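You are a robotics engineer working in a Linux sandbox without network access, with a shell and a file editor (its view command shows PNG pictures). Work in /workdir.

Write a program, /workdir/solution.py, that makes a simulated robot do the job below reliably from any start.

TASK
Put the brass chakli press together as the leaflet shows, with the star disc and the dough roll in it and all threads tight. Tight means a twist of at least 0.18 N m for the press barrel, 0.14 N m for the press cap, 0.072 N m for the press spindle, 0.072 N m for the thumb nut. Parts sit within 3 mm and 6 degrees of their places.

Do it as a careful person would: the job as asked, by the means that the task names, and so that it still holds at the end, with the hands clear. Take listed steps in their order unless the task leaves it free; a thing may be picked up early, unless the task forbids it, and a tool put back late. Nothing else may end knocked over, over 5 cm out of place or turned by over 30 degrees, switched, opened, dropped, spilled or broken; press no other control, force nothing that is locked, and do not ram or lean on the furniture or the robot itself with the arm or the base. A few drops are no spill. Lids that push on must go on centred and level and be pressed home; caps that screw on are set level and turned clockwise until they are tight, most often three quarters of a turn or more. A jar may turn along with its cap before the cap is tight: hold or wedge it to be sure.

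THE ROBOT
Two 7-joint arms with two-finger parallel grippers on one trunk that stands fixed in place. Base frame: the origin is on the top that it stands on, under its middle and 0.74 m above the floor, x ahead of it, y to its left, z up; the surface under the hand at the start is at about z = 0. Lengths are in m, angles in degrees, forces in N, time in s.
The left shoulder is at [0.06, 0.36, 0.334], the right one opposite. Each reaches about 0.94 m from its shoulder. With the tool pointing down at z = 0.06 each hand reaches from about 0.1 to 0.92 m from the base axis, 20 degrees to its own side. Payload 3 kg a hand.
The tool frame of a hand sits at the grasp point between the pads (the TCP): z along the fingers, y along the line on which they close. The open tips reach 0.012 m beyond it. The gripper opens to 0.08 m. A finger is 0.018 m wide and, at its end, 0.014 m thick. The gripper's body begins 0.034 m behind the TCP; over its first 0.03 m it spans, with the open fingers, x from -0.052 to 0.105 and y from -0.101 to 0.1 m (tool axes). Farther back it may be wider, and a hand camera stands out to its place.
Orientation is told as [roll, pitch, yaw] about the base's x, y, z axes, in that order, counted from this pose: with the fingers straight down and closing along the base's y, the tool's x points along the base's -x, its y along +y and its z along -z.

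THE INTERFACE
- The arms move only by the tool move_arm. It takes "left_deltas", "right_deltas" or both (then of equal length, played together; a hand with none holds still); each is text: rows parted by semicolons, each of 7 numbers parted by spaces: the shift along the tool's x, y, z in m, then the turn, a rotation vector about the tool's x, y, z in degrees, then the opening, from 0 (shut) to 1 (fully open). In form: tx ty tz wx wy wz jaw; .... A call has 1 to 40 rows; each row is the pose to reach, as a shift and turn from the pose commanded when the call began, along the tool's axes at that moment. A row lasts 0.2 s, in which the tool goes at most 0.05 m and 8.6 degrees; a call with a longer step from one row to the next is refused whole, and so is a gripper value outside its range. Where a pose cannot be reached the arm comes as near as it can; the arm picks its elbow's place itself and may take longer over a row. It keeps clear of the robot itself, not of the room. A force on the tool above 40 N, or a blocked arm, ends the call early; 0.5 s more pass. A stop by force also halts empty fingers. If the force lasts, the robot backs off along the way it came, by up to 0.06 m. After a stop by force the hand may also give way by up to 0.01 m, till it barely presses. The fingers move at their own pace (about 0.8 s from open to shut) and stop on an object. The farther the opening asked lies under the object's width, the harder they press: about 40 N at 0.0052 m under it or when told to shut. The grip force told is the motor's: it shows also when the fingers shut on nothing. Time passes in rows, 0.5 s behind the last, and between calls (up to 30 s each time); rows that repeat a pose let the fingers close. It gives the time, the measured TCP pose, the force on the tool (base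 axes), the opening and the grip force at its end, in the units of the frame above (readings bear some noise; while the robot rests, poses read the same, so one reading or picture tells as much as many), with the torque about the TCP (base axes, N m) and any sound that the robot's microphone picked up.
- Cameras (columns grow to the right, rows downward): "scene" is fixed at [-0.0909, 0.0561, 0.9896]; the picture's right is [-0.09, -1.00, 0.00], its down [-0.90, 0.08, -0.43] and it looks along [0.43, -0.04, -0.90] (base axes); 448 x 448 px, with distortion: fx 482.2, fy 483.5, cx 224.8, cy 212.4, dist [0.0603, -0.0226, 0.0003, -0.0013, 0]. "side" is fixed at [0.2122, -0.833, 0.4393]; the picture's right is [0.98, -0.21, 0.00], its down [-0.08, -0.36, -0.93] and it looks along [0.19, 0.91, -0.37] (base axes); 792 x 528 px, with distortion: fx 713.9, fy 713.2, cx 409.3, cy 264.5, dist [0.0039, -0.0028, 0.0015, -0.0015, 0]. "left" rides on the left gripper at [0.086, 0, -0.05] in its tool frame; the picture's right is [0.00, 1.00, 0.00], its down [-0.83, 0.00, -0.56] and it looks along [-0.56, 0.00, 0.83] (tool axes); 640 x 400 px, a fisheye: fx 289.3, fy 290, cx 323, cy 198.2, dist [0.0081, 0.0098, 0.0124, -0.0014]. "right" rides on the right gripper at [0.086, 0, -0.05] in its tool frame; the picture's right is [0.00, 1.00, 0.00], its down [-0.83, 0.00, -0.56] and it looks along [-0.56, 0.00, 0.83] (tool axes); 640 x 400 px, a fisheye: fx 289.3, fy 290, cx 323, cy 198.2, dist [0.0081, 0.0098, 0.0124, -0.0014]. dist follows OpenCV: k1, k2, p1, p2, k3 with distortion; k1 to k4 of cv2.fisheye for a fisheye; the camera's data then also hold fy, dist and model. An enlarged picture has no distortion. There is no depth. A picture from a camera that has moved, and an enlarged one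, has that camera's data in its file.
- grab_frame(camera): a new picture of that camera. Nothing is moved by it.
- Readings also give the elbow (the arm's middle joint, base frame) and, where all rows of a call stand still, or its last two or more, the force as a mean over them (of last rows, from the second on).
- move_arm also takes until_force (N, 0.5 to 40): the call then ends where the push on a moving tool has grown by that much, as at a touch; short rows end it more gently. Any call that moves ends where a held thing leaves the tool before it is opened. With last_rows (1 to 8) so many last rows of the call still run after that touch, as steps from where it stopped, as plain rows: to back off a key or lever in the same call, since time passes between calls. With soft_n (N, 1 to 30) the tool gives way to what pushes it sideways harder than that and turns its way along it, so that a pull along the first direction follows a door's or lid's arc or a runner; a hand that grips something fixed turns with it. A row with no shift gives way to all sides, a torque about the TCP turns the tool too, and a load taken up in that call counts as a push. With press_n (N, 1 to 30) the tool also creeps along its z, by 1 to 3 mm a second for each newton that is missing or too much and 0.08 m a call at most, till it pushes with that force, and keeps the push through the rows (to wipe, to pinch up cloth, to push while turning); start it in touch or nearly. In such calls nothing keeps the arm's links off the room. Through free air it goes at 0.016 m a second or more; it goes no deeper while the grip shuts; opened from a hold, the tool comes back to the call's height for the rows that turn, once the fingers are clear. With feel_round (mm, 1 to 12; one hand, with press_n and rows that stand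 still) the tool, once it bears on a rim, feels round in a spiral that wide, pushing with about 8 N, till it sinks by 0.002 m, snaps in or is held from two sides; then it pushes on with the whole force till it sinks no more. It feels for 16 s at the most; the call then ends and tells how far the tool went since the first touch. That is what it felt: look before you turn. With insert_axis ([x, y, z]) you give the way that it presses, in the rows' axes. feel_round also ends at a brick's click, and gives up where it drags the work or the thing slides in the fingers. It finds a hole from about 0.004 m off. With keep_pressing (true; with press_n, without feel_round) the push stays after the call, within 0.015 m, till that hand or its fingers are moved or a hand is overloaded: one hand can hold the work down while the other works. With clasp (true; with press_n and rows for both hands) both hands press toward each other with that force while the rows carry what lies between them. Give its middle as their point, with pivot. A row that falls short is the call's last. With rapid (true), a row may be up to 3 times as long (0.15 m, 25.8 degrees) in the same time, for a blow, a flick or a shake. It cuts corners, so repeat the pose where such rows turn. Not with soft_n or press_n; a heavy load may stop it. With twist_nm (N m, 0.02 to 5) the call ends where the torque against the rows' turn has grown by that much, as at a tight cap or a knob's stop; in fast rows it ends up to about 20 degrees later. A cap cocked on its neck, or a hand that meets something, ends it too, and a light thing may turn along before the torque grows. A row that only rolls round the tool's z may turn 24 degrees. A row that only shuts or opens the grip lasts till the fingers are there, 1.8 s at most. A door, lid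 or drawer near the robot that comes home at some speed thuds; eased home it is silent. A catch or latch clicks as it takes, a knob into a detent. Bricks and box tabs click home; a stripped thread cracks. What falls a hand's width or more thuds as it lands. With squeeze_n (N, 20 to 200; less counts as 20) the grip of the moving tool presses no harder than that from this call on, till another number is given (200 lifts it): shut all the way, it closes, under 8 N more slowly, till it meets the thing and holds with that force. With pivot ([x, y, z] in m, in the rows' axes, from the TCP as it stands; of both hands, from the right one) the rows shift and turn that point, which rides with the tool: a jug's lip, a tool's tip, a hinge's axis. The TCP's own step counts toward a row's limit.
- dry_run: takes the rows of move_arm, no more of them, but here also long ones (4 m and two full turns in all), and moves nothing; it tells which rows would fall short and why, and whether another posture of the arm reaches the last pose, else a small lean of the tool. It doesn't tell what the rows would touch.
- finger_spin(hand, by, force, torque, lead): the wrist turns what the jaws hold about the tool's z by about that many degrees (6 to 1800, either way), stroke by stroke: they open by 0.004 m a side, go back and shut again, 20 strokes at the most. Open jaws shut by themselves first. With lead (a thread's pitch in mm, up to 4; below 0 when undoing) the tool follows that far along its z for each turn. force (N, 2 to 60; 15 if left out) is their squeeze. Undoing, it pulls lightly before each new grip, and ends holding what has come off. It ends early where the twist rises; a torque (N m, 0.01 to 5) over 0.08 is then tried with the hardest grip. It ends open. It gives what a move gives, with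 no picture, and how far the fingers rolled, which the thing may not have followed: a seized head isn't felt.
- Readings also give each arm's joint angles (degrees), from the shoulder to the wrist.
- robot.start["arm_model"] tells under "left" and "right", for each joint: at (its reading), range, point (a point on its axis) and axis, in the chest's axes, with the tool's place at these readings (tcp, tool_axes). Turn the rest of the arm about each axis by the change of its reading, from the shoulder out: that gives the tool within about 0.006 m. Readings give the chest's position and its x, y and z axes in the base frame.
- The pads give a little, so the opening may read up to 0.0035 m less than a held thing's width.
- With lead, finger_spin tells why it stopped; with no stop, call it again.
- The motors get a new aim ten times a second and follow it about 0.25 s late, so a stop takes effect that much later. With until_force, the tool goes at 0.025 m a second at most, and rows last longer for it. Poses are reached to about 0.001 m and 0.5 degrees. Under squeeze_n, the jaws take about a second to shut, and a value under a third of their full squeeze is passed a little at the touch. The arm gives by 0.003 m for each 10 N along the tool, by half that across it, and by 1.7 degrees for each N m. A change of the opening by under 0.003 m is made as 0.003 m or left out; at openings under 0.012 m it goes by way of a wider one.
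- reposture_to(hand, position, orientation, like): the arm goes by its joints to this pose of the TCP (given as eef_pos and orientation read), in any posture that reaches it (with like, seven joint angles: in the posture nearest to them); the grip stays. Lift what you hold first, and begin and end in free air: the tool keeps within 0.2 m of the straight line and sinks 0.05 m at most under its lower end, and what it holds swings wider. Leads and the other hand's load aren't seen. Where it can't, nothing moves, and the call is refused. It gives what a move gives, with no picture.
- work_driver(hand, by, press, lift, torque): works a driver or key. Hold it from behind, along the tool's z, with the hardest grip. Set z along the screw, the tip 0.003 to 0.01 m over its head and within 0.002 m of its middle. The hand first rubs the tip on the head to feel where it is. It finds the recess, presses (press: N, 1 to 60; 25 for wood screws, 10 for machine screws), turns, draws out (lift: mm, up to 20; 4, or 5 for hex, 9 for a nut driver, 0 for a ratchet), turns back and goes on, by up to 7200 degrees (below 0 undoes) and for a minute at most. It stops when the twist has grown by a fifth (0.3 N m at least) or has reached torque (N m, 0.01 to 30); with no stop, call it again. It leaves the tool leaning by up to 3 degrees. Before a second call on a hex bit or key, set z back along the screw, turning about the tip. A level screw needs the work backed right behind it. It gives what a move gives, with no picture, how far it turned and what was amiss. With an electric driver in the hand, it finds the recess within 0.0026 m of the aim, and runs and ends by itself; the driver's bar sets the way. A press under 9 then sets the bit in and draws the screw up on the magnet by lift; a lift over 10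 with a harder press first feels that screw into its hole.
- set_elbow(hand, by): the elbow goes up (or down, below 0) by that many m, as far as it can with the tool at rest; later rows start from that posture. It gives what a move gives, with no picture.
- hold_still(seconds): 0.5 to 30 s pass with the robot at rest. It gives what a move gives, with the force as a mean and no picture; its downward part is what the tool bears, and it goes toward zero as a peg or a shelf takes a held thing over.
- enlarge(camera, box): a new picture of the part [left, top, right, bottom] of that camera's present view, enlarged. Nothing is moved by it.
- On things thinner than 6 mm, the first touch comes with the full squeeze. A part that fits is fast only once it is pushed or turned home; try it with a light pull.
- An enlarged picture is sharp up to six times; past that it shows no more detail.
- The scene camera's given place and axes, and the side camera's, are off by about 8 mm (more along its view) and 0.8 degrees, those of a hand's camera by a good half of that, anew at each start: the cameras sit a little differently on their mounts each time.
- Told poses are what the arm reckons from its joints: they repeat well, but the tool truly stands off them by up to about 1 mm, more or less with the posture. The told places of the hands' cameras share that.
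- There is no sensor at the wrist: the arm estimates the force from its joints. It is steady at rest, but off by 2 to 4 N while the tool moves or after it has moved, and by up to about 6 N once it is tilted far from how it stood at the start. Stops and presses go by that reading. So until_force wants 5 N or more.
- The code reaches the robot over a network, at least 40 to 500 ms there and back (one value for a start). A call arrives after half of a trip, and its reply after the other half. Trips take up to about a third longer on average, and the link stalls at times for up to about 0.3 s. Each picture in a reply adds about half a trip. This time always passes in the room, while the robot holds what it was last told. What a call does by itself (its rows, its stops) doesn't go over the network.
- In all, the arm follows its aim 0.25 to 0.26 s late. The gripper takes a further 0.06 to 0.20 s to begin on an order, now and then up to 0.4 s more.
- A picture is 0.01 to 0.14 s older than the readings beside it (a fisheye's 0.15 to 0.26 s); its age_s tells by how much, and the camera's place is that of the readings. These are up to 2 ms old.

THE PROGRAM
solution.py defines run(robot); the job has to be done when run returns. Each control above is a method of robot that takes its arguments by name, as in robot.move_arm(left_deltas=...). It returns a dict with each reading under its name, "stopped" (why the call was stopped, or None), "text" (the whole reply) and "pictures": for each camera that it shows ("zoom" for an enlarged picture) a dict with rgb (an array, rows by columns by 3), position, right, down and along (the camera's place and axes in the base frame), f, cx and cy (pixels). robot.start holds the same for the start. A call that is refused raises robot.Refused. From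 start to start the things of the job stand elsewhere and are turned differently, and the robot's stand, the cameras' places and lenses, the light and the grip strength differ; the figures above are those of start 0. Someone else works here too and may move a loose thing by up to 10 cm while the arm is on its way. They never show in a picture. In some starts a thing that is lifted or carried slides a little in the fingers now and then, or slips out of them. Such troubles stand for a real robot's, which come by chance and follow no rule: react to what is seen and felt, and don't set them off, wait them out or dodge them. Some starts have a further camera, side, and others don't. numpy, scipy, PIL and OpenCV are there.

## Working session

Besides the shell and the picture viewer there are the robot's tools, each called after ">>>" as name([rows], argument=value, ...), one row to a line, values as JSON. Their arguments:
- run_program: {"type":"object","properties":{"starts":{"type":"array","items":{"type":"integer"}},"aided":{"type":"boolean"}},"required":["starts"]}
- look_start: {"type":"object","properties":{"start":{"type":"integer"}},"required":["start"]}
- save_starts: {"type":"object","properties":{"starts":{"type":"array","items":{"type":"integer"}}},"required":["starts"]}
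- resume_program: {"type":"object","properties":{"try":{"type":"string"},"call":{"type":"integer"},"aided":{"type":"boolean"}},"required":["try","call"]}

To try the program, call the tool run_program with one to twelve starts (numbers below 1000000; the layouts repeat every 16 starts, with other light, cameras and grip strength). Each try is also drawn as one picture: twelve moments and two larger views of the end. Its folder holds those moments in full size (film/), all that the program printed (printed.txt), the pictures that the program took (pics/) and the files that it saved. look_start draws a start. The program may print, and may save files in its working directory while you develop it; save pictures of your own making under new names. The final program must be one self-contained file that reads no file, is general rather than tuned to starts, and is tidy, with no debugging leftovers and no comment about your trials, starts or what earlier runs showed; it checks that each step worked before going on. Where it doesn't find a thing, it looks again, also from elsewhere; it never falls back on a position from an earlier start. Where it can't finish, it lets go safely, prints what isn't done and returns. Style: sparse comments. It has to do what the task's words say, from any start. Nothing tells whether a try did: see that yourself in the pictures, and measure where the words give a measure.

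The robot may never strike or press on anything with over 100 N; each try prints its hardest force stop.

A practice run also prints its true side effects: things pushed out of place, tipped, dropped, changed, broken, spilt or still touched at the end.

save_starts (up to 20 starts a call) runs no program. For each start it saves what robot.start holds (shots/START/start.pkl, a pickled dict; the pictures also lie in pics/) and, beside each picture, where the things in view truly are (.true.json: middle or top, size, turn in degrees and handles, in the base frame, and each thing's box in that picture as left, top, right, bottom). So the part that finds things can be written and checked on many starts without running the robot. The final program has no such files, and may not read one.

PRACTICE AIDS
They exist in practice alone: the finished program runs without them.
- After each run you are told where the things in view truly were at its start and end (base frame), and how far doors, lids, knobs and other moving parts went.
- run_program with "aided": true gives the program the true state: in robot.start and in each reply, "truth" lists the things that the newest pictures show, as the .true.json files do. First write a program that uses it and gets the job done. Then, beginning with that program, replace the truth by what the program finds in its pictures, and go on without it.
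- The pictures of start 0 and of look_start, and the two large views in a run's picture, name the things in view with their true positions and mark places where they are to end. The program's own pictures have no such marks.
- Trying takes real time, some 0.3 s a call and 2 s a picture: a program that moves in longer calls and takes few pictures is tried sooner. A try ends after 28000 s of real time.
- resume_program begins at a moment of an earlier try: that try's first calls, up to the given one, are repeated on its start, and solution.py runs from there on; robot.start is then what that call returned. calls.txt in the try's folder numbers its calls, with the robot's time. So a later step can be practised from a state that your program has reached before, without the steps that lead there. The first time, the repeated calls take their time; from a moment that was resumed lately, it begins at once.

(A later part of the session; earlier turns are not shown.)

```bash
cd /workdir && cat src/f_find.py src/g_motion.py
```

```text
# ---------------------------------------------------------------- finding things in wide views

class Plan:
    """The table top seen from above, as a grid on which the views vote."""

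    def __init__(self, views, low, high, cell):
        self.views, self.low, self.cell = views, np.array(low), cell
        axes = [np.arange(a, b, cell) for a, b in zip(low, high)]
        self.grid = np.stack(np.meshgrid(*axes, indexing="ij"), axis=-1)
        self.layers = {}

    def layer(self, tint, z, blind=None):
        """How well the views agree that the tint fills each cell at this height."""
        if (tint, z) not in self.layers:
            points = np.column_stack([self.grid.reshape(-1, 2), np.full(self.grid[..., 0].size, z)])
            total, count = np.zeros(len(points)), np.zeros(len(points))
            for view in self.views:
                pixels = view.project(points)
                seen = view.inside(pixels, 1)
                seen[seen] = ~hidden(view, points[seen])
                if tint == "bare":
                    value = np.maximum(*(sample(likeness(view, t), pixels[seen]) for t in ("white", "brass")))
                else:
                    value = sample(likeness(view, tint), pixels[seen])
                total[seen] += value
                count[seen] += 1
            agreed = (total / np.maximum(count, 1)) ** 3 * (count >= min(2, len(self.views)))
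            if blind is not None:
                agreed *= blind.distance(points) > 0.004
            self.layers[tint, z] = agreed.reshape(self.grid.shape[:2]).astype(np.float32)
        return self.layers[tint, z]

    def match(self, shape, where, heights, tint, band, blind=None):
        """For each cell, how well a shape set there is filled inside and free around."""
        n = int(np.ceil((norm(apply(where, shape.points)[:, :2]).max() + band) / self.cell))
        patch = np.stack(np.meshgrid(*[np.arange(-n, n + 1) * self.cell] * 2, indexing="ij"), axis=-1)
        score, inner, outer = [], 0, 0
        for z in heights:
            local = apply(inverse(where), np.dstack([patch, np.full(patch.shape[:2], z)]))
            filled = shape.distance(local) < 0.3 * self.cell
            if shape.bore:
                filled &= norm(local[..., :2]) > 0.019
            around = cv2.distanceTransform(np.uint8(~filled), cv2.DIST_L2, 3) * self.cell
            free = (around > 1.1 * self.cell) & (around < band + self.cell)
            score.append((self.layer(tint, z, blind), filled, free))
            inner, outer = inner + filled.sum(), outer + free.sum()
        return sum(cv2.filter2D(layer, -1, np.float32(filled / max(inner, 1) - 0.8 * free / max(outer, 1)),
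                                borderType=cv2.BORDER_CONSTANT) for layer, filled, free in score)

    def peaks(self, scores, poses, count, apart):
        best, which = np.max(scores, axis=0), np.argmax(scores, axis=0)
        found = []
        for _ in range(count):
            cell = np.unravel_index(best.argmax(), best.shape)
            if best[cell] < 0.12:
                break
            found.append((best[cell], shift(*self.grid[cell]) @ poses[which[cell]]))
            best[norm(self.grid - self.grid[cell]) < apart] = -1
        return found


FLAT = ((0.03, 0.03, 0.0005), (0.05, 0.05, 10))


def find_furniture(views):
    """The leaflet on its easel and the two boards."""
    plan = Plan(views, (0.05, -0.55), (0.75, 0.6), 6 * MM)
    poses = [turn(EZ, yaw) for yaw in range(-30, 31, 3)]
    found = plan.peaks([plan.match(LEAFLET, p, [0.002], "bare", 0.02) for p in poses], poses, 2, 0.05)
    leaflets = [fit(Thing(LEAFLET, where), views, 2 * COARSE, FLAT, 1 * MM) for _, where in found]
    if not leaflets:
        raise Trouble("the leaflet is not in sight")
    leaflet = max(leaflets, key=lambda t: t.quality)
    plan.layers.clear()
    poses = [turn(EZ, yaw) for yaw in range(-90, 90, 5)]
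    scores = [plan.match(BOARD, p, [0.006], "bare", 0.015, leaflet) for p in poses]
    boards = [max((fit(Thing(BOARD, where @ turn(EZ, yaw)), views, 1.5 * COARSE, FLAT, 1 * MM) for yaw in (0, 90)),
                  key=lambda t: t.quality) for _, where in plan.peaks(scores, poses, 2, 0.2)]
    return leaflet, boards


def ground(boards, points):
    """The height of whatever flat top lies under the points."""
    points = np.array(points, float)
    points[..., 2] = BOARD.height / 2
    return BOARD.height * np.any([np.zeros(points.shape[:-1], bool)] + [b.distance(points) < 0 for b in boards], axis=0)


def filling(thing, views, tint):
    """The mean likeness of a tint inside a thing's silhouette."""
    inner = np.vstack([p[::7] * 0.75 + 0.25 * p.mean(axis=0) for p in thing.shape.pieces[:thing.shape.bright]])
    if thing.shape.bore:
        inner[:, :2] = unit(inner[:, :2]) * 0.025
    points = apply(thing.where, inner)
    values = []
    for view in views:
        pixels = view.project(points)
        seen = view.inside(pixels) & ~hidden(view, points)
        for cover in masks(view, thing.shape):
            seen &= outside(pixels, *cover) > 0
        values += list(sample(likeness(view, tint), pixels[seen]))
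    return np.mean(values) if values else 0.0


def judge(thing, views):
    """Weighs a fit's edges by how well its colour suits the part."""
    suits = ramp(filling(thing, views, thing.shape.tint), 0.2, 0.8)
    if thing.shape is CRANK:
        knob = Thing(KNOB, thing.where)
        suits *= 0.5 + 0.5 * ramp(filling(knob, views, "knob") - 0.3 * filling(knob, views, "white"), 0.0, 0.25)
    return replace(thing, quality=thing.quality * suits)


def candidates(plan, shape, leaflet, boards, count=3):
    """Fits of a part at the likeliest places, for each way in which it can rest."""
    found = []
    rests = shape.rests()
    lifts = [0.004] * len(rests)
    if shape is DISC:
        rests, lifts = [rests[0]] * 2, [0.004, BOARD.height + PEDESTAL.height]
    if shape is SPINDLE:
        lifts[0] = BOARD.height
    for rest, lift in zip(rests, lifts):
        on_axis = shape.turned and abs(rest[2, 2]) > 0.99
        poses = [shift(z=lift) @ turn(EZ, yaw) @ rest for yaw in ([0] if on_axis else range(0, 360, 15))]
        top = apply(poses[0], shape.points)[:, 2].max()
        heights = [z for z in (0.005, 0.011, 0.017, 0.023, 0.032, 0.044, 0.06, 0.08, 0.1) if lift < z < top]
        if shape is SPINDLE and on_axis:
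            heights = [z for z in heights if z > 0.05]
        tint = "crank" if shape is CRANK else shape.tint
        scores = [plan.match(shape, p, heights, tint, 0.006, leaflet) for p in poses]
        peaks = plan.peaks(scores, poses, count + 2 * (shape is DISC) + on_axis, 0.025)
        for score, where in peaks:
            if score > 0.5 * peaks[0][0]:
                thing = Thing(shape, where)
                ways = [thing] + [thing.turned(EZ, 180)] * (shape is CRANK)
                found += [refit(way, plan.views, boards) for way in ways]
    return found


def refit(thing, views, boards):
    near = sorted(views, key=lambda v: norm(v.camera[:3, 3] - thing.middle))
    near = [v for v in near if v.inside(v.project(thing.middle), 5) and not hidden(v, thing.middle[None])[0]][:4]
    thing = judge(fit(thing, near, COARSE, (0.01, 15), 0.7 * MM, 60), near)
    points = apply(thing.where, thing.shape.points)
    air = np.min(points[:, 2] - ground(boards, points))
    afloat = abs(air) > 0.005 and not (thing.shape is DISC and abs(air - PEDESTAL.height) < 0.004)
    return replace(thing, quality=thing.quality * (0.5 if afloat else 1) * (len(near) > 1))


def overlap(a, b):
    """How deep two things stand in each other."""
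    if norm(a.middle - b.middle) > a.shape.reach + b.shape.reach:
        return 0.0
    if norm(a.middle - b.middle) < 0.014:
        return np.inf
    return -min(x.distance(np.vstack([apply(y.where, y.shape.points[::5]), y.middle])).min() for x, y in ((a, b), (b, a)))


def choose(found, wanted, known=()):
    """The best fits that do not stand in each other, as many of each shape as wanted."""
    chosen = []
    for thing in sorted(found, key=lambda t: -t.quality * t.shape.reach ** 0.15):
        room = wanted.count(thing.shape) > sum(t.shape is thing.shape for t in chosen)
        if room and thing.quality > 0.25 and all(overlap(thing, t) < 0.004 for t in [*chosen, *known]):
            chosen.append(thing)
    return chosen


# ---------------------------------------------------------------- keeping clear

def hand_balls(gap):
    """The gripper as balls (x, y, z, radius) in the tool's frame; the pads come first."""
    half = gap / 2 / MM
    pads = [(x, side * (half + y), z, 3) for side in (-1, 1) for x in (-6, 0, 6) for y in (3, 11) for z in (9, 2, -5)]
    rest = [(x, side * (half + y), z, 7) for side in (-1, 1) for x in (-4, 4)
            for y, z in ((13, -13), (15, -21), (10, -29), (20, -29))]
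    rest += [(x, y, -44, 10) for x in (-12, 12) for y in range(-91, 92, 14)]
    rest += [(x, y, z, 18) for y in range(-84, 85, 21) for z in (-55, -78, -100)
             for x in (np.interp(abs(y), (16, 84), (-34, -12)), np.interp(abs(y), (40, 84), (17, 11)))]
    rest += [(93, 0, -61, 25), (62, 0, -78, 12), (42, 0, -85, 12), (-40, 35, -135, 28), (-40, -35, -135, 28)]
    return np.array(pads + rest) * MM


PAD_BALLS = 36
POST = np.array([(0.02, 0, 0.04, 0.07), (0.035, 0, 0.09, 0.05)] + [(0, 0, z, 0.045) for z in np.arange(0.12, 0.9, 0.04)])


def between(points, radii, balls):
    squares = np.sum(points ** 2, -1)[..., None] + np.sum(balls[:, :3] ** 2, -1) - 2 * points @ balls[:, :3].T
    return (np.sqrt(np.maximum(squares, 0)) - balls[:, 3]).min(axis=-1) - radii


class Room:
    """What is known to stand on the table, and the ways round it."""

    def __init__(self, hands):
        self.hands = hands
        self.leaflet = None
        self.boards, self.stands, self.things, self.press = [], [], [], []
        self.solid = np.vstack([POST] + [hand.arm.column for hand in hands])
        self.setbacks, self.dice = 0, np.random.default_rng(0)

    def whim(self, size=None):
        """A chance cost, so that what has failed is not done again in just the same way."""
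        return 0.5 * min(self.setbacks, 3) * self.dice.random(size)

    def clearance(self, points, radii, skip=(), floor=True):
        """The least distance of each set of balls from the table, the robot's trunk and all things."""
        radii = np.broadcast_to(radii, points.shape[:-1])
        room = np.minimum(points[..., 2] - radii if floor else np.inf, between(points, radii, self.solid))
        if self.leaflet is not None:
            unseen_corner = np.maximum(0.38 - points[..., 0], 0.55 - np.abs(points[..., 1]))
            behind_leaflet = self.leaflet.middle[0] + 0.09 - points[..., 0]
            room = np.minimum(room, np.minimum(unseen_corner, behind_leaflet) - radii)
        for thing in [self.leaflet, *self.boards, *self.stands, *self.things, *self.press]:
            if thing is not None and thing.shape not in skip:
                near = norm(points - thing.middle) - radii < thing.shape.reach + 0.1
                room[near] = np.minimum(room[near], thing.distance(points[near]) - radii[near])
        return room.min(axis=-1)

    def tool_clearance(self, tools, gap, load=None, skip=()):
        balls = hand_balls(gap)
        if load is not None:
            points = apply(load.where, load.shape.points[::9])
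            balls = np.vstack([balls, np.column_stack([points, np.zeros(len(points))])])
        tools = np.asarray(tools)
        return np.concatenate([self.clearance(balls[:, :3] @ part[:, :3, :3].transpose(0, 2, 1) + part[:, None, :3, 3],
                                              balls[:, 3], skip) for part in np.array_split(tools, len(tools) // 200 + 1)])

    def arm_clearance(self, hand, postures, planning=False):
        """How far an arm stays from the room, itself and the other arm, which plans take as parked."""
        arm, other = hand.arm, hand.other
        idle = PARKED if planning else other.joints
        links, tools = arm.balls(postures), arm.forward(postures)
        balls = hand_balls(FULL_GAP)[PAD_BALLS::3]
        palm = balls[:, :3] @ tools[:, :3, :3].transpose(0, 2, 1) + tools[:, None, :3, 3]
        outer = arm.link_of > 3
        room = self.clearance(links[:, outer], arm.radii[outer])
        room = np.minimum(room, between(links, arm.radii, POST).min(axis=1))
        neighbour = np.vstack([np.c_[other.arm.balls(idle)[0], other.arm.radii],
                               np.c_[apply(other.arm.forward(idle)[0], balls[:, :3]), balls[:, 3]]])
        for points, radii in ((links, arm.radii), (palm, balls[:, 3])):
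            room = np.minimum(room, between(points, radii, neighbour).min(axis=1) - 0.012)
        inner = slice(0, 10)
        own = norm(palm[:, :, None] - links[:, None, inner]) - balls[:, 3, None] - arm.radii[inner]
        return np.minimum(room, own.min(axis=(1, 2)))

    def postures(self, hand, paths, near=None):
        """For each path of tool poses the easiest clear postures along it, and a cost (inf where there are none)."""
        paths = np.asarray(paths)
        q, cost = hand.arm.postures(paths[:, 0])
        kinds = cost.shape[1]
        q, cost = q.reshape(-1, 7), cost.ravel()
        if near is not None:
            cost = cost + norm((q - near) * (1, 1, 1, 1, 1, 1, 0.4)) / 150
        along = np.repeat(q[:, None], paths.shape[1], axis=1)
        for k in range(paths.shape[1]):
            live = np.flatnonzero(np.isfinite(cost))
            if len(live) == 0:
                break
            if k:
                along[live, k], reached = hand.arm.solve(paths[live // kinds, k], along[live, k - 1], rounds=8)
                fine = reached & (hand.arm.margin(along[live, k]).min(axis=1) > 2.5)
                cost[live] += np.where(fine, np.maximum(0, hand.arm.strain(along[live, k]) - cost[live]), np.inf)
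            room = self.arm_clearance(hand, along[live, k], planning=True)
            cost[live] += np.where(room > 0.004, 1 - ramp(room, 0.004, 0.03), np.inf)
        best = cost.reshape(-1, kinds).argmin(axis=1) + kinds * np.arange(len(paths))
        return along[best], cost[best]

    def passable(self, hand, a, b, margin):
        count = int(np.abs(b - a).max() / 2.5) + 2
        postures = np.linspace(a, b, count)
        tools = hand.arm.forward(postures)
        places = tools[:, :3, 3]
        needed = np.minimum(margin + 0.1 * norm(places - places[0]), margin + 0.1 * norm(places - places[-1]))
        return bool(np.all(self.tool_clearance(tools, hand.opening, hand.load) >= np.minimum(needed, 0.025))
                    and np.all(self.arm_clearance(hand, postures) >= min(margin, 0.002)))

    def route(self, hand, goal):
        """Postures that lead to the goal without a touch, by the shortest of some ways."""
        start = hand.joints
        ends = hand.arm.forward(np.array([start, goal]))
        margin = min(0.008, self.tool_clearance(ends, hand.opening, hand.load).min() - 0.002,
                     self.arm_clearance(hand, np.array([start, goal])).min() - 0.002)
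        if self.passable(hand, start, goal, margin):
            return [goal]
        stops = []
        for q, tool in zip((start, goal), ends):
            raised = np.array([shift(z=rise) @ tool for rise in (0.05, 0.12, 0.22)])
            found, reached = hand.arm.solve(raised, np.tile(q, (3, 1)), 0.5, 20)
            stops.append([q] + list(found[reached]))
        middle = ends[:, :3, 3].mean(axis=0)
        spots = [(x, y, z) for x in (0.3, 0.42) for y in (middle[1], *ends[:, 1, 3]) for z in (0.3, 0.42)]
        found, cost = self.postures(hand, [[pointing_down(spot, 0)] for spot in spots])
        overhead = [np.append(q[0, :6], (start[6] + goal[6]) / 2) for q in found[np.isfinite(cost)]]
        overhead.append(PARKED)
        ways = [[start, a, *via, b, goal] for a in stops[0] for b in stops[1] for via in [[]] + [[q] for q in overhead]]
        tested = {}
        for way in sorted(ways, key=lambda w: sum(d + 25 * (d > 0) for d in np.abs(np.diff(w, axis=0)).max(axis=1))):
            legs = [(a, b) for a, b in zip(way, way[1:]) if a is not b]
            for a, b in legs:
                if (id(a), id(b)) not in tested:
                    tested[id(a), id(b)] = self.passable(hand, a, b, margin)
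                if not tested[id(a), id(b)]:
                    break
            else:
                return [b for _, b in legs]
        raise Trouble(f"no clear way for the {hand.name} arm")

    def drive(self, hand, goal):
        if np.abs(goal - hand.joints).max() > (3.0 if goal is PARKED else 0.3):
            for posture in self.route(hand, goal):
                hand.repose(posture)

    def travel(self, hand, goal):
        self.drive(hand.other, PARKED)
        self.drive(hand, goal)

    def look(self, hand, points, margin):
        holders = [t for t in self.stands if t.shape is HOLDER]
        return hand.look(points, margin, [*self.things, *self.press, *holders])

    def circle(self, hand, tools, swing):
        """Two clear postures at the lowest of some tool poses, with the wrist rolled between them, or None."""
        paths = np.array([[tool @ turn(EZ, roll) for roll in (0, swing / 2, swing)] for tool in tools])
        near = self.tool_clearance(paths.reshape(-1, 4, 4), hand.opening, hand.load)
        paths = paths[near.reshape(-1, 3).min(axis=1) > 0.012]
        if len(paths):
            postures, cost = self.postures(hand, paths, hand.joints)
            if np.isfinite(cost.min()):
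                return postures[np.argmin(cost + 20 * paths[:, 0, 2, 3] + self.whim(len(cost))), [0, 2]]
        return None

    def vantage(self, hand, eyes, target):
        """The easiest clear posture in which the camera looks at the target from one of the given places."""
        tools = np.array([frame(eye, np.subtract(target, eye)) @ turn(EZ, roll) @ turn(EX, -10) @ inverse(LENS)
                          for eye in eyes for roll in range(0, 360, 30)])
        tools = tools[self.tool_clearance(tools, hand.opening, hand.load) > 0.02]
        if len(tools):
            found, cost = self.postures(hand, tools[:, None], hand.joints)
            cost = cost + (angle(tools[:, :3, 2], -EZ) / 45) ** 2
            if np.isfinite(cost.min()):
                return found[cost.argmin(), 0]
        raise Trouble(f"the {hand.name} camera cannot get to look there")
```

```bash
cd /workdir && cat src/h_grips.py src/i_job.py
```

```text
# ---------------------------------------------------------------- choosing grips

@dataclass(eq=False)
class Grip:
    """The tool on a part: turned round the part's axis, then slanted off it about the closing line."""
    where: np.ndarray
    width: float
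    around: float
    slant: float
    back: float


def grips(width, height, slants=(0,), backs=(0,), arounds=range(0, 360, 15), x=0):
    return [Grip(shift(x * MM, 0, height * MM) @ turn(EZ, around) @ turn(EY, slant) @ pose(axes=TOOL_DOWN)
                 @ shift(z=-back * MM), width * MM, around, slant, back)
            for around in arounds for slant in slants for back in backs]


def either_way(low, high):
    return [sign * slant for slant in range(low, high + 1, 5) for sign in (-1, 1)]


SKIM = 6.5
WORKING_GRIPS = {
    DISC: grips(48, 8) + grips(48, 8, backs=(SKIM,)), BARREL: grips(50, 78), DOUGH: grips(39.5, 48), PISTON: grips(14, 29), CAP: grips(22, 27),
    SPINDLE: grips(18, 79), CRANK: grips(20, 14, arounds=(0,)), NUT: grips(23, 14.5),
}
RIGHTING_GRIPS = {
    BARREL: grips(50, 74, either_way(25, 70)) + grips(50, 16, either_way(110, 155)),
    DOUGH: grips(40.5, 31, either_way(0, 75)),
    PISTON: grips(14, 24, either_way(0, 110), (0, 3, 6)),
    CAP: grips(58, 7, either_way(0, 180), (0, 3, 6)),
    SPINDLE: grips(18, 76, either_way(25, 75), (0, 3, 6)),
    CRANK: grips(17.5, 30, either_way(0, 130), (0, 3, 6), x=60),
    NUT: grips(23, 9, either_way(0, 180), (0, 3, 6)),
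    DISC: [],
}
MAY_LEAN = {BARREL: 5, DOUGH: 10, PISTON: 25, CAP: 25, SPINDLE: 0, CRANK: 20, NUT: 20, DISC: 0}
APPROACH = 0.05


@dataclass
class Pick:
    cost: float
    grip: Grip
    opening: float
    hand: Hand = None
    postures: np.ndarray = None


def tidy_frame(thing):
    """Gives a round part the frame whose x points highest, so that grips square to the table are among its grips."""
    if not thing.shape.turned:
        return thing
    where = thing.where
    if thing.shape is DOUGH and where[2, 2] < -0.5:
        where = flipped(thing).where
    return replace(thing, where=frame(where[:3, 3], where[:3, 2], EZ if abs(where[2, 2]) < 0.97 else EX))


def flipped(thing):
    middle = shift(z=thing.shape.height / 2)
    return replace(thing, where=thing.where @ middle @ turn(EX, 180) @ inverse(middle))


def clear_picks(room, thing, choice):
    """The grips that the open hand can get to without a touch, the best first."""
    choice = [g for g in choice if (thing.where @ g.where)[2, 2] < -0.45 and abs((thing.where @ g.where)[2, 1]) < 0.55]
    picks = []
    for spare, extra in ((0.016, 0.0), (0.008, 0.8)):
        for width in {g.width for g in choice}:
            group, opening = [g for g in choice if g.width == width], min(width + spare, FULL_GAP)
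            tools = np.array([thing.where @ g.where for g in group])
            near = room.tool_clearance(tools, opening)
            live = np.flatnonzero(near > 0.0012)
            for back in (0.015, 0.03, APPROACH):
                if len(live):
                    near[live] = np.minimum(near[live], room.tool_clearance(tools[live] @ shift(z=-back), opening))
            picks += [Pick(g.back / 6 + extra + 2 * (1 - ramp(d, 0.001, 0.007)) + 3 * abs(t[2, 1]) + (t[2, 2] + 1), g, opening)
                      for g, d, t in zip(group, near, tools) if d > 0.0012]
    return sorted(picks, key=lambda p: p.cost)


def reachable_picks(room, thing, picks, hands, busy):
    """The picks with the hand and the postures for each, the best first."""
    found = []
    for hand in hands if picks else ():
        tools = [thing.where @ p.grip.where for p in picks]
        postures, costs = room.postures(hand, [[t @ shift(z=-APPROACH), t, shift(z=0.07) @ t] for t in tools])
        found += [replace(p, cost=p.cost + cost + 0.5 * (hand is not busy) + room.whim(), hand=hand, postures=q)
                  for p, q, cost in zip(picks, postures, costs) if np.isfinite(cost)]
    return sorted(found, key=lambda p: p.cost)


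def grounded(shape, where):
    """The same pose with the part's middle over the origin and its lowest point at z = 0."""
    middle = apply(where, shape.middle)
    return shift(-middle[0], -middle[1], -apply(where, shape.points)[:, 2].min()) @ where


def way_to_set_down(shape, grip, tilt):
    """The pose nearest to a tilt at which the part can be let go with the hand clear of a flat top, and its lean."""
    balls = hand_balls(min(grip.width + 0.016, FULL_GAP))
    for leaning in range(0, MAY_LEAN[shape] + 1, 5):
        where = grounded(shape, turn(EY, -np.sign(grip.slant) * (tilt + leaning)) @ turn(EZ, -grip.around))
        tool = where @ grip.where
        if tool[2, 2] < -0.4 and np.min(apply(tool, balls[:, :3])[:, 2] - balls[:, 3]) > 0.002:
            return where, leaning
    return None, np.inf


def free_spots(room, shape):
    """Level places with room round them to set a part down and take it again from above."""
    if shape is SPINDLE:
        spots = np.array([t.where[:3, 3] for t in room.stands if t.shape is HOLDER]).reshape(-1, 3)
        return spots, np.zeros(len(spots))
    spots = np.array([(x, y, 0.0) for x in np.arange(0.17, 0.45, 0.02) for y in np.arange(-0.36, 0.37, 0.02)])
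    spread = norm((shape.points - shape.middle)[:, :2]).max()
    rim = np.array([(np.cos(a), np.sin(a), 0) for a in np.linspace(0, 2 * np.pi, 12, endpoint=False)])
    heights = ground(room.boards, spots[:, None] + (spread + 0.008) * rim)
    spots[:, 2] = heights[:, 0]
    space = room.clearance(spots[:, None] + (0, 0, 0.02), 0.0, [BOARD, shape], floor=False) - spread
    keep = (np.ptp(heights, axis=1) == 0) & (space > 0.02)
    return spots[keep], 2 * (1 - ramp(space[keep], 0.02, 0.07))


def plan_set_down(room, pick, thing, where):
    """Where on the table the held part is best set down in that pose: the place, the postures and a cost."""
    spots, costs = free_spots(room, thing.shape)
    costs = costs + 4 * norm(spots - thing.middle) + 6 * np.maximum(0, norm(spots[:, :2] - (0.3, 0)) - 0.15)
    order = np.argsort(costs)[:36]
    places = np.array([pose(spots[k]) @ turn(EZ, yaw) @ where for k in order for yaw in range(0, 360, 30)])
    if not len(places):
        return None, None, np.inf
    tools = places @ pick.grip.where
    near = np.minimum(*(room.tool_clearance(tools @ shift(z=-back), pick.opening, skip=[thing.shape]) for back in (0, APPROACH)))
    start = thing.where @ pick.grip.where
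    swing = norm(rotvec(start[:3, :3].T @ tools[:, :3, :3]))
    costs = np.where(near > 0.0015, np.repeat(costs[order], 12) + 2 * (1 - ramp(near, 0.002, 0.012)) + 0.3 * swing, np.inf)
    costs = costs.reshape(-1, 12)
    best = [12 * spot + yaw for yaw in range(12) for spot in np.argsort(costs[:, yaw])[[0, len(costs) // 4]]
            if np.isfinite(costs[spot, yaw])]
    if not best:
        return None, None, np.inf
    paths = [[shift(z=APPROACH) @ tools[k], tools[k], tools[k] @ shift(z=-APPROACH)] for k in best]
    postures, strain = room.postures(pick.hand, paths, pick.postures[-1])
    total = costs.ravel()[best] + strain
    return places[best[total.argmin()]], postures[total.argmin()], total.min()


def plan_righting(room, thing, hands, busy):
    """A pick and a place that leave the part upright, or else on its side if it stands on its head."""
    things = [thing] + [tidy_frame(flipped(thing))] * int(thing.shape is DOUGH and abs(thing.where[2, 2]) < 0.5)
    for tilt in (0, 90)[:1 + int(lean(thing.where) > 120)]:
        found = []
        for variant in things:
            picks, ways = clear_picks(room, variant, RIGHTING_GRIPS[thing.shape]), {}
            for pick in picks:
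                ways[pick.grip], leaning = way_to_set_down(thing.shape, pick.grip, tilt)
                pick.cost += leaning / 8
            picks = sorted((p for p in picks if np.isfinite(p.cost)), key=lambda p: p.cost)
            picks = picks[:8] + picks[8:72:4]
            found += [(p, variant, ways[p.grip]) for p in reachable_picks(room, variant, picks, hands, busy)]
        plans = []
        for pick, variant, where in sorted(found, key=lambda f: f[0].cost)[:10]:
            place, postures, cost = plan_set_down(room, pick, variant, where)
            if np.isfinite(cost):
                plans.append((pick.cost + cost, variant, pick, place, postures))
            if len(plans) == 3:
                break
        if plans:
            return min(plans, key=lambda p: p[0])[1:]
    raise Trouble(f"the {thing.shape.name} cannot be taken where it lies")


# ---------------------------------------------------------------- knowing the table

LOOSE = (DISC, BARREL, DOUGH, PISTON, CAP, SPINDLE, CRANK, NUT)
SURVEY_EYES = ((0.33, 0.42, 0.44), (0.5, 0.22, 0.44), (0.3, 0.02, 0.44))
ON_TABLE = ((0.02, 0.02, 0.0003), 0.05)
CLOSING_IN = np.r_[COARSE, FINE[3:]]


def spot_ring(views, low, high):
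    """The likeliest place of the empty ring in each view, with a score."""
    found = []
    for view in views:
        plan = Plan([view], low, high, 3 * MM)
        found += plan.peaks([plan.match(RING, np.eye(4), [0.007], "brass", 0.006)], [np.eye(4)], 1, 0.03)
    return found


def variants(thing):
    """Other ways in which a part could lie and look much the same from afar."""
    shape, foot = thing.shape, thing.points[:, 2].min()
    if shape in (NUT, CRANK):
        rests = [(rest, yaw) for rest in shape.rests()
                 for yaw in ([0] if shape.turned and abs(rest[2, 2]) > 0.99 else range(0, 360, 60 if shape.turned else 180))]
        base = shift(*thing.middle[:2], foot) @ turn(EZ, heading(thing.where))
        return [thing] + [Thing(shape, base @ turn(EZ, yaw) @ rest) for rest, yaw in rests]
    return [thing]


def level(thing):
    return thing.turned(np.cross(thing.where[:3, 2], EZ), lean(thing.where))


def best_fit(fits):
    return max(fits, key=lambda t: t.quality)


class Scout:
    """Finds the things on the table and keeps track of them."""

    def __init__(self, robot):
        readings = dict(robot.start)
        self.hands = [Hand(robot, name, readings) for name in HANDS]
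        self.hands[0].other, self.hands[1].other = self.hands[::-1]
        self.room = Room(self.hands)
        self.busy = self.hands[0]

    def clear_the_view(self):
        for hand in self.hands:
            hand.opening = FULL_GAP
            hand.move(shift(z=max(0.0, 0.38 - hand.tool[2, 3])) @ hand.tool, pace=0.04)
        for hand in sorted(self.hands, key=lambda h: -h.side * h.tool[1, 3]):
            self.room.drive(hand, PARKED)

    def survey(self, hand, wide=None, out=0.22):
        """Views of one side of the table, from other places after each setback."""
        room, views, target = self.room, [], (0.3, hand.side * out, 0)
        for x, y, z in SURVEY_EYES:
            eye = np.array((x, hand.side * (y + out - 0.22), z)) + 0.04 * room.whim(3) - 0.04 * room.whim(3)
            room.travel(hand, room.vantage(hand, [eye], target))
            hand.rest()
            views.append(hand.look(target, 0.25))
            if wide is not None:
                wide.append(hand.look(target, 1.0))
        return views

    def calibrate(self, hand, far):
        """Learns how the camera sits on the hand from views of the ring."""
        seen = spot_ring(far, (0.1, -0.3), (0.46, 0.36))
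        if not seen:
            raise Trouble("the ring is not in sight")
        place, views = max(seen, key=lambda s: s[0])[1][:3, 3], []
        for offset in ((0.03, hand.side * 0.07, 0.24), (0, 0, 0.125)):
            postures, cost = self.room.postures(hand, [[pointing_down(place + offset, -hand.side * 90)]])
            if not np.isfinite(cost[0]):
                raise Trouble(f"the {hand.name} hand cannot get over the ring")
            for roll in (-90, 0, 90)[::1 if not views else -1]:
                self.room.travel(hand, np.append(postures[0, 0, :6], hand.arm.easy[6] + roll))
                hand.rest()
                views.append(hand.look(place + (0, 0, 0.007), 0.05))
            seen = [where[:3, 3] for score, where in spot_ring(views, place[:2] - 0.06, place[:2] + 0.06) if score > 0.6]
            if len(seen) < len(views):
                raise Trouble("the ring is not where it was")
            place = np.mean(seen, axis=0)
        hand.mount = np.eye(4)
        ring = fit(Thing(RING, pose(place)), views, np.r_[12 * MM, COARSE], ON_TABLE, 0.15 * MM, calibrate=True)
        ring = fit(Thing(RING_FACE, ring.where), views, FINE[2:], ON_TABLE, 0.15 * MM, calibrate=True)
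        if ring.quality < 0.55:
            raise Trouble("the views of the ring do not agree")
        return Thing(RING, shift(*ring.where[:2, 3]), ring.quality)

    def take_stock(self, views, shapes):
        room = self.room
        plan = Plan(views, (0.07, -0.5), (0.56, 0.56), 2.5 * MM)
        found = [c for shape in {*shapes, DISC} for c in candidates(plan, shape, room.leaflet, room.boards)]
        chosen = choose(found, [*shapes, DISC, DISC], room.press)
        discs = sorted((t for t in chosen if t.shape is DISC), key=lambda t: -open_centre(t, views))
        for k, disc in enumerate(discs):
            if k or DISC not in shapes or open_centre(disc, views) < 0.4:
                disc.shape = SPARE
        room.things = [tidy_frame(t) for t in chosen]

    def get_to_know(self):
        room, near, wide = self.room, [], []
        self.clear_the_view()
        for hand in self.hands:
            views = self.survey(hand, wide)
            learn_colours(hand, views)
            room.press = [self.calibrate(hand, views)]
            near += views
            self.busy = hand
        room.leaflet, room.boards = find_furniture(wide)
        self.take_stock(near, LOOSE)
        for thing in room.things:
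            foot = shift(*thing.where[:2, 3], BOARD.height)
            if thing.shape in (DISC, SPARE) and thing.where[2, 3] > 0.017:
                room.stands.append(Thing(PEDESTAL, foot))
            if thing.shape is SPINDLE and lean(thing.where) < 10:
                room.stands.append(Thing(HOLDER, foot))

    def known(self, shape):
        for thing in self.room.things:
            if thing.shape is shape:
                return thing
        raise Trouble(f"the {shape.name} has not been found")

    def forget(self, shape):
        self.room.things = [t for t in self.room.things if t.shape is not shape]

    def note(self, thing):
        self.forget(thing.shape)
        self.room.things.append(tidy_frame(thing))
        return self.room.things[-1]

    def views_from(self, hand, postures, points, margin):
        self.busy, views = hand, []
        for posture in postures:
            self.room.travel(hand, posture)
            hand.rest()
            views.append(self.room.look(hand, points(), margin))
        return views

    def close_views(self, hand, thing, margin=0.022):
        room = self.room
        poses = [pointing_down((*thing.middle[:2], thing.top + rise), yaw)
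                 for rise in (0.07, 0.12) for yaw in range(0, 360, 40)]
        postures = room.circle(hand, poses, 100)
        if postures is None:
            eyes = thing.middle + np.vstack([ring_of(8, 0.1, 0.17), ring_of(8, 0.12, 0.26)])
            first = room.vantage(hand, eyes, thing.middle)
            taken = (hand.arm.forward(first)[0] @ LENS)[:3, 3]
            postures = first, room.vantage(hand, eyes[norm((eyes - taken)[:, :2]) > 0.1], thing.middle)
        return self.views_from(hand, postures, lambda: thing.points[::5], margin)

    def inspect(self, hand, thing):
        """Measures a part from near by, with the hand that is to take it."""
        views = self.close_views(hand, thing)
        best = best_fit(judge(fit(t, views, CLOSING_IN, (0.01, 20)), views) for t in variants(thing))
        if best.quality < 0.3:
            raise Trouble(f"the {thing.shape.name} is not where it was")
        if best.shape is BARREL and bead_lead(best, views) < 1:
            best = flipped(best)
        if best.shape is not SPINDLE and lean(best.where) < 6:
            flat = judge(fit(level(best), views, FINE[1:], (0.002, (0.02, 0.02, 5))), views)
            best = flat if flat.quality > best.quality - 0.1 else best
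        return self.note(best), views

    def press_top(self):
        """What is built so far, as one thing whose origin is the ring's."""
        ring, *rest = self.room.press
        outer = [t for t in self.room.press if t.shape not in (DISC, DOUGH, PISTON)]
        if len(outer) == 1:
            return Thing(FULL_RING if rest else RING, ring.where.copy())
        shape = stack([(t.shape, t.where[2, 3] - ring.where[2, 3]) for t in outer])
        return Thing(shape, pose(ring.where[:3, 3]) @ turn(EZ, heading(rest[-1].where)))

    def place_press(self, where):
        base = self.room.press[0].where[2, 3]
        for part in self.room.press:
            part.where = where @ shift(z=part.where[2, 3] - base)

    def locate_press(self, views, places=(), wobble=0.15 * MM):
        """Fits the press where it was last seen and at some other places."""
        press, fits = self.press_top(), []
        for place in [press.where, *places]:
            for yaw in range(0, 360, 360 if press.shape.turned else 15):
                seen = fit(Thing(press.shape, place).spun(yaw), views, CLOSING_IN, ((0.01, 0.01, 0.001), (0.05, 0.05, 10)), wobble)
                fits.append(replace(seen, quality=seen.quality - 0.1 * bool(fits)))
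        seen = best_fit(fits)
        if seen.quality < 0.3:
            raise Trouble("the press is not where it was")
        base = ground(self.room.boards, seen.where[:3, 3])
        self.place_press(shift(*seen.where[:2, 3], base) @ turn(EZ, heading(seen.where)))
        return seen

    def search_press(self, views):
        press = self.press_top()
        plan = Plan(views, press.where[:2, 3] - 0.16, press.where[:2, 3] + 0.16, 2.5 * MM)
        heights = [z for z in (0.011, 0.03, 0.06, 0.09) if z < press.shape.height]
        peaks = plan.peaks([plan.match(press.shape, np.eye(4), heights, "brass", 0.006)], [np.eye(4)], 4, 0.03)
        places = [shift(z=ground(self.room.boards, where[:3, 3])) @ where for _, where in peaks]
        self.locate_press(views, places, 0.7 * MM)


# ---------------------------------------------------------------- taking things

LOAD_SLACK = {CRANK: ((0.0007, 0.001, 0.004), (0.7, 1.0, 2.0)), DOUGH: ((0.002, 0.001, 0.004), (0.7, 1.0, 0.7))}


class Porter(Scout):
    """Picks parts up, and stands those upright that lie otherwise."""

    def plan_pick(self, thing, hands):
        """A working grip if the part stands fit for one, else a plan to right it."""
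        if lean(thing.where) < 35:
            picks = clear_picks(self.room, thing, WORKING_GRIPS[thing.shape])
            picks = reachable_picks(self.room, thing, picks[:24], hands, self.busy)
            if picks:
                return thing, picks[0], None, None
        return plan_righting(self.room, thing, hands, self.busy)

    def pick_up(self, thing, pick, views):
        room, hand, shape = self.room, pick.hand, thing.shape
        hand.jaws(pick.opening)
        room.travel(hand, pick.postures[0])
        self.busy = hand
        hand.rest()
        view = room.look(hand, thing.points[::5], 0.012)
        again = fit(thing, [view], FINE, (0.002, 1))
        if again.quality < 0.3 or norm(again.middle - thing.middle) > 0.003:
            raise Trouble(f"the {shape.name} is not where it was")
        tilt = 0.02 if lean(thing.where) < 0.3 else 2
        thing = fit(thing, [view, *views[-2:]], FINE[2:], (0.002, (tilt, tilt, 2)))
        if shape is DISC and pick.grip.back == SKIM:
            hand.creep(thing.where @ pick.grip.where @ shift(z=5 * MM), 5.0)
        elif hand.creep(thing.where @ pick.grip.where):
            raise Trouble(f"the hand met something on its way to the {shape.name}")
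        hand.grasp(pick.grip.width, pick.grip.width - 0.0025 if shape is DOUGH else 0)
        hand.load = thing.moved(inverse(hand.tool))
        hand.load.where[1, 3] -= apply(hand.load.where, pick.grip.where[:3, 3])[1]
        self.forget(shape)
        hand.move(shift(z=0.012) @ hand.tool, pace=0.006)
        hand.move(shift(z=0.058) @ hand.tool, pace=0.015)

    def measure_load(self, hand, views):
        slack = LOAD_SLACK.get(hand.load.shape, ((0.004, 0.001, 0.004), (0.7, 5.0, 0.7)))
        load = fit(hand.load, [v.from_tool() for v in views], np.r_[COARSE[1:4], FINE[1:]], slack, 0.05 * MM)
        if load.quality < 0.25:
            raise Trouble(f"the {load.shape.name} is not in the hand as it was")
        hand.load = load

    def set_down(self, hand, place, postures):
        room = self.room
        room.travel(hand, postures[0])
        hand.rest()
        self.measure_load(hand, [room.look(hand, hand.held.points[::5], 0.012)])
        hand.creep(shift(z=0.6 * MM) @ place @ inverse(hand.load.where), 6.0)
        thing = hand.held
        hand.release(0.014)
        hand.step(shift(z=-APPROACH), pace=0.015)
        thing = level(thing) if lean(thing.where) < 45 else thing
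        self.note(thing.moved(shift(z=ground(room.boards, thing.middle) - thing.points[:, 2].min())))

    def put_away(self, hand):
        """Stands the load on a free spot."""
        load = hand.load
        pick = Pick(0, Grip(inverse(load.where), hand.gap, 0, 0, 0), min(hand.gap + 0.014, FULL_GAP), hand, [hand.joints])
        where = grounded(load.shape, level(hand.held).where if lean(hand.held.where) < 45 else hand.held.where)
        place, postures, cost = plan_set_down(self.room, pick, hand.held, where)
        if not np.isfinite(cost):
            raise Trouble(f"there is no room to put the {load.shape.name} down")
        self.set_down(hand, place, postures)

    def fetch(self, shape):
        """Ends with the part lifted in a working grip."""
        for _ in range(4):
            hand = self.plan_pick(self.known(shape), self.hands)[1].hand
            hand.jaws(FULL_GAP)
            thing, views = self.inspect(hand, self.known(shape))
            thing, pick, place, postures = self.plan_pick(thing, self.hands)
            if pick.hand is not hand:
                pick.hand.jaws(FULL_GAP)
                thing, views = self.inspect(pick.hand, thing)
                thing, pick, place, postures = self.plan_pick(thing, [pick.hand])
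            self.pick_up(thing, pick, views)
            if place is None:
                return
            self.set_down(pick.hand, place, postures)
        raise Trouble(f"the {shape.name} will not stand upright")
```

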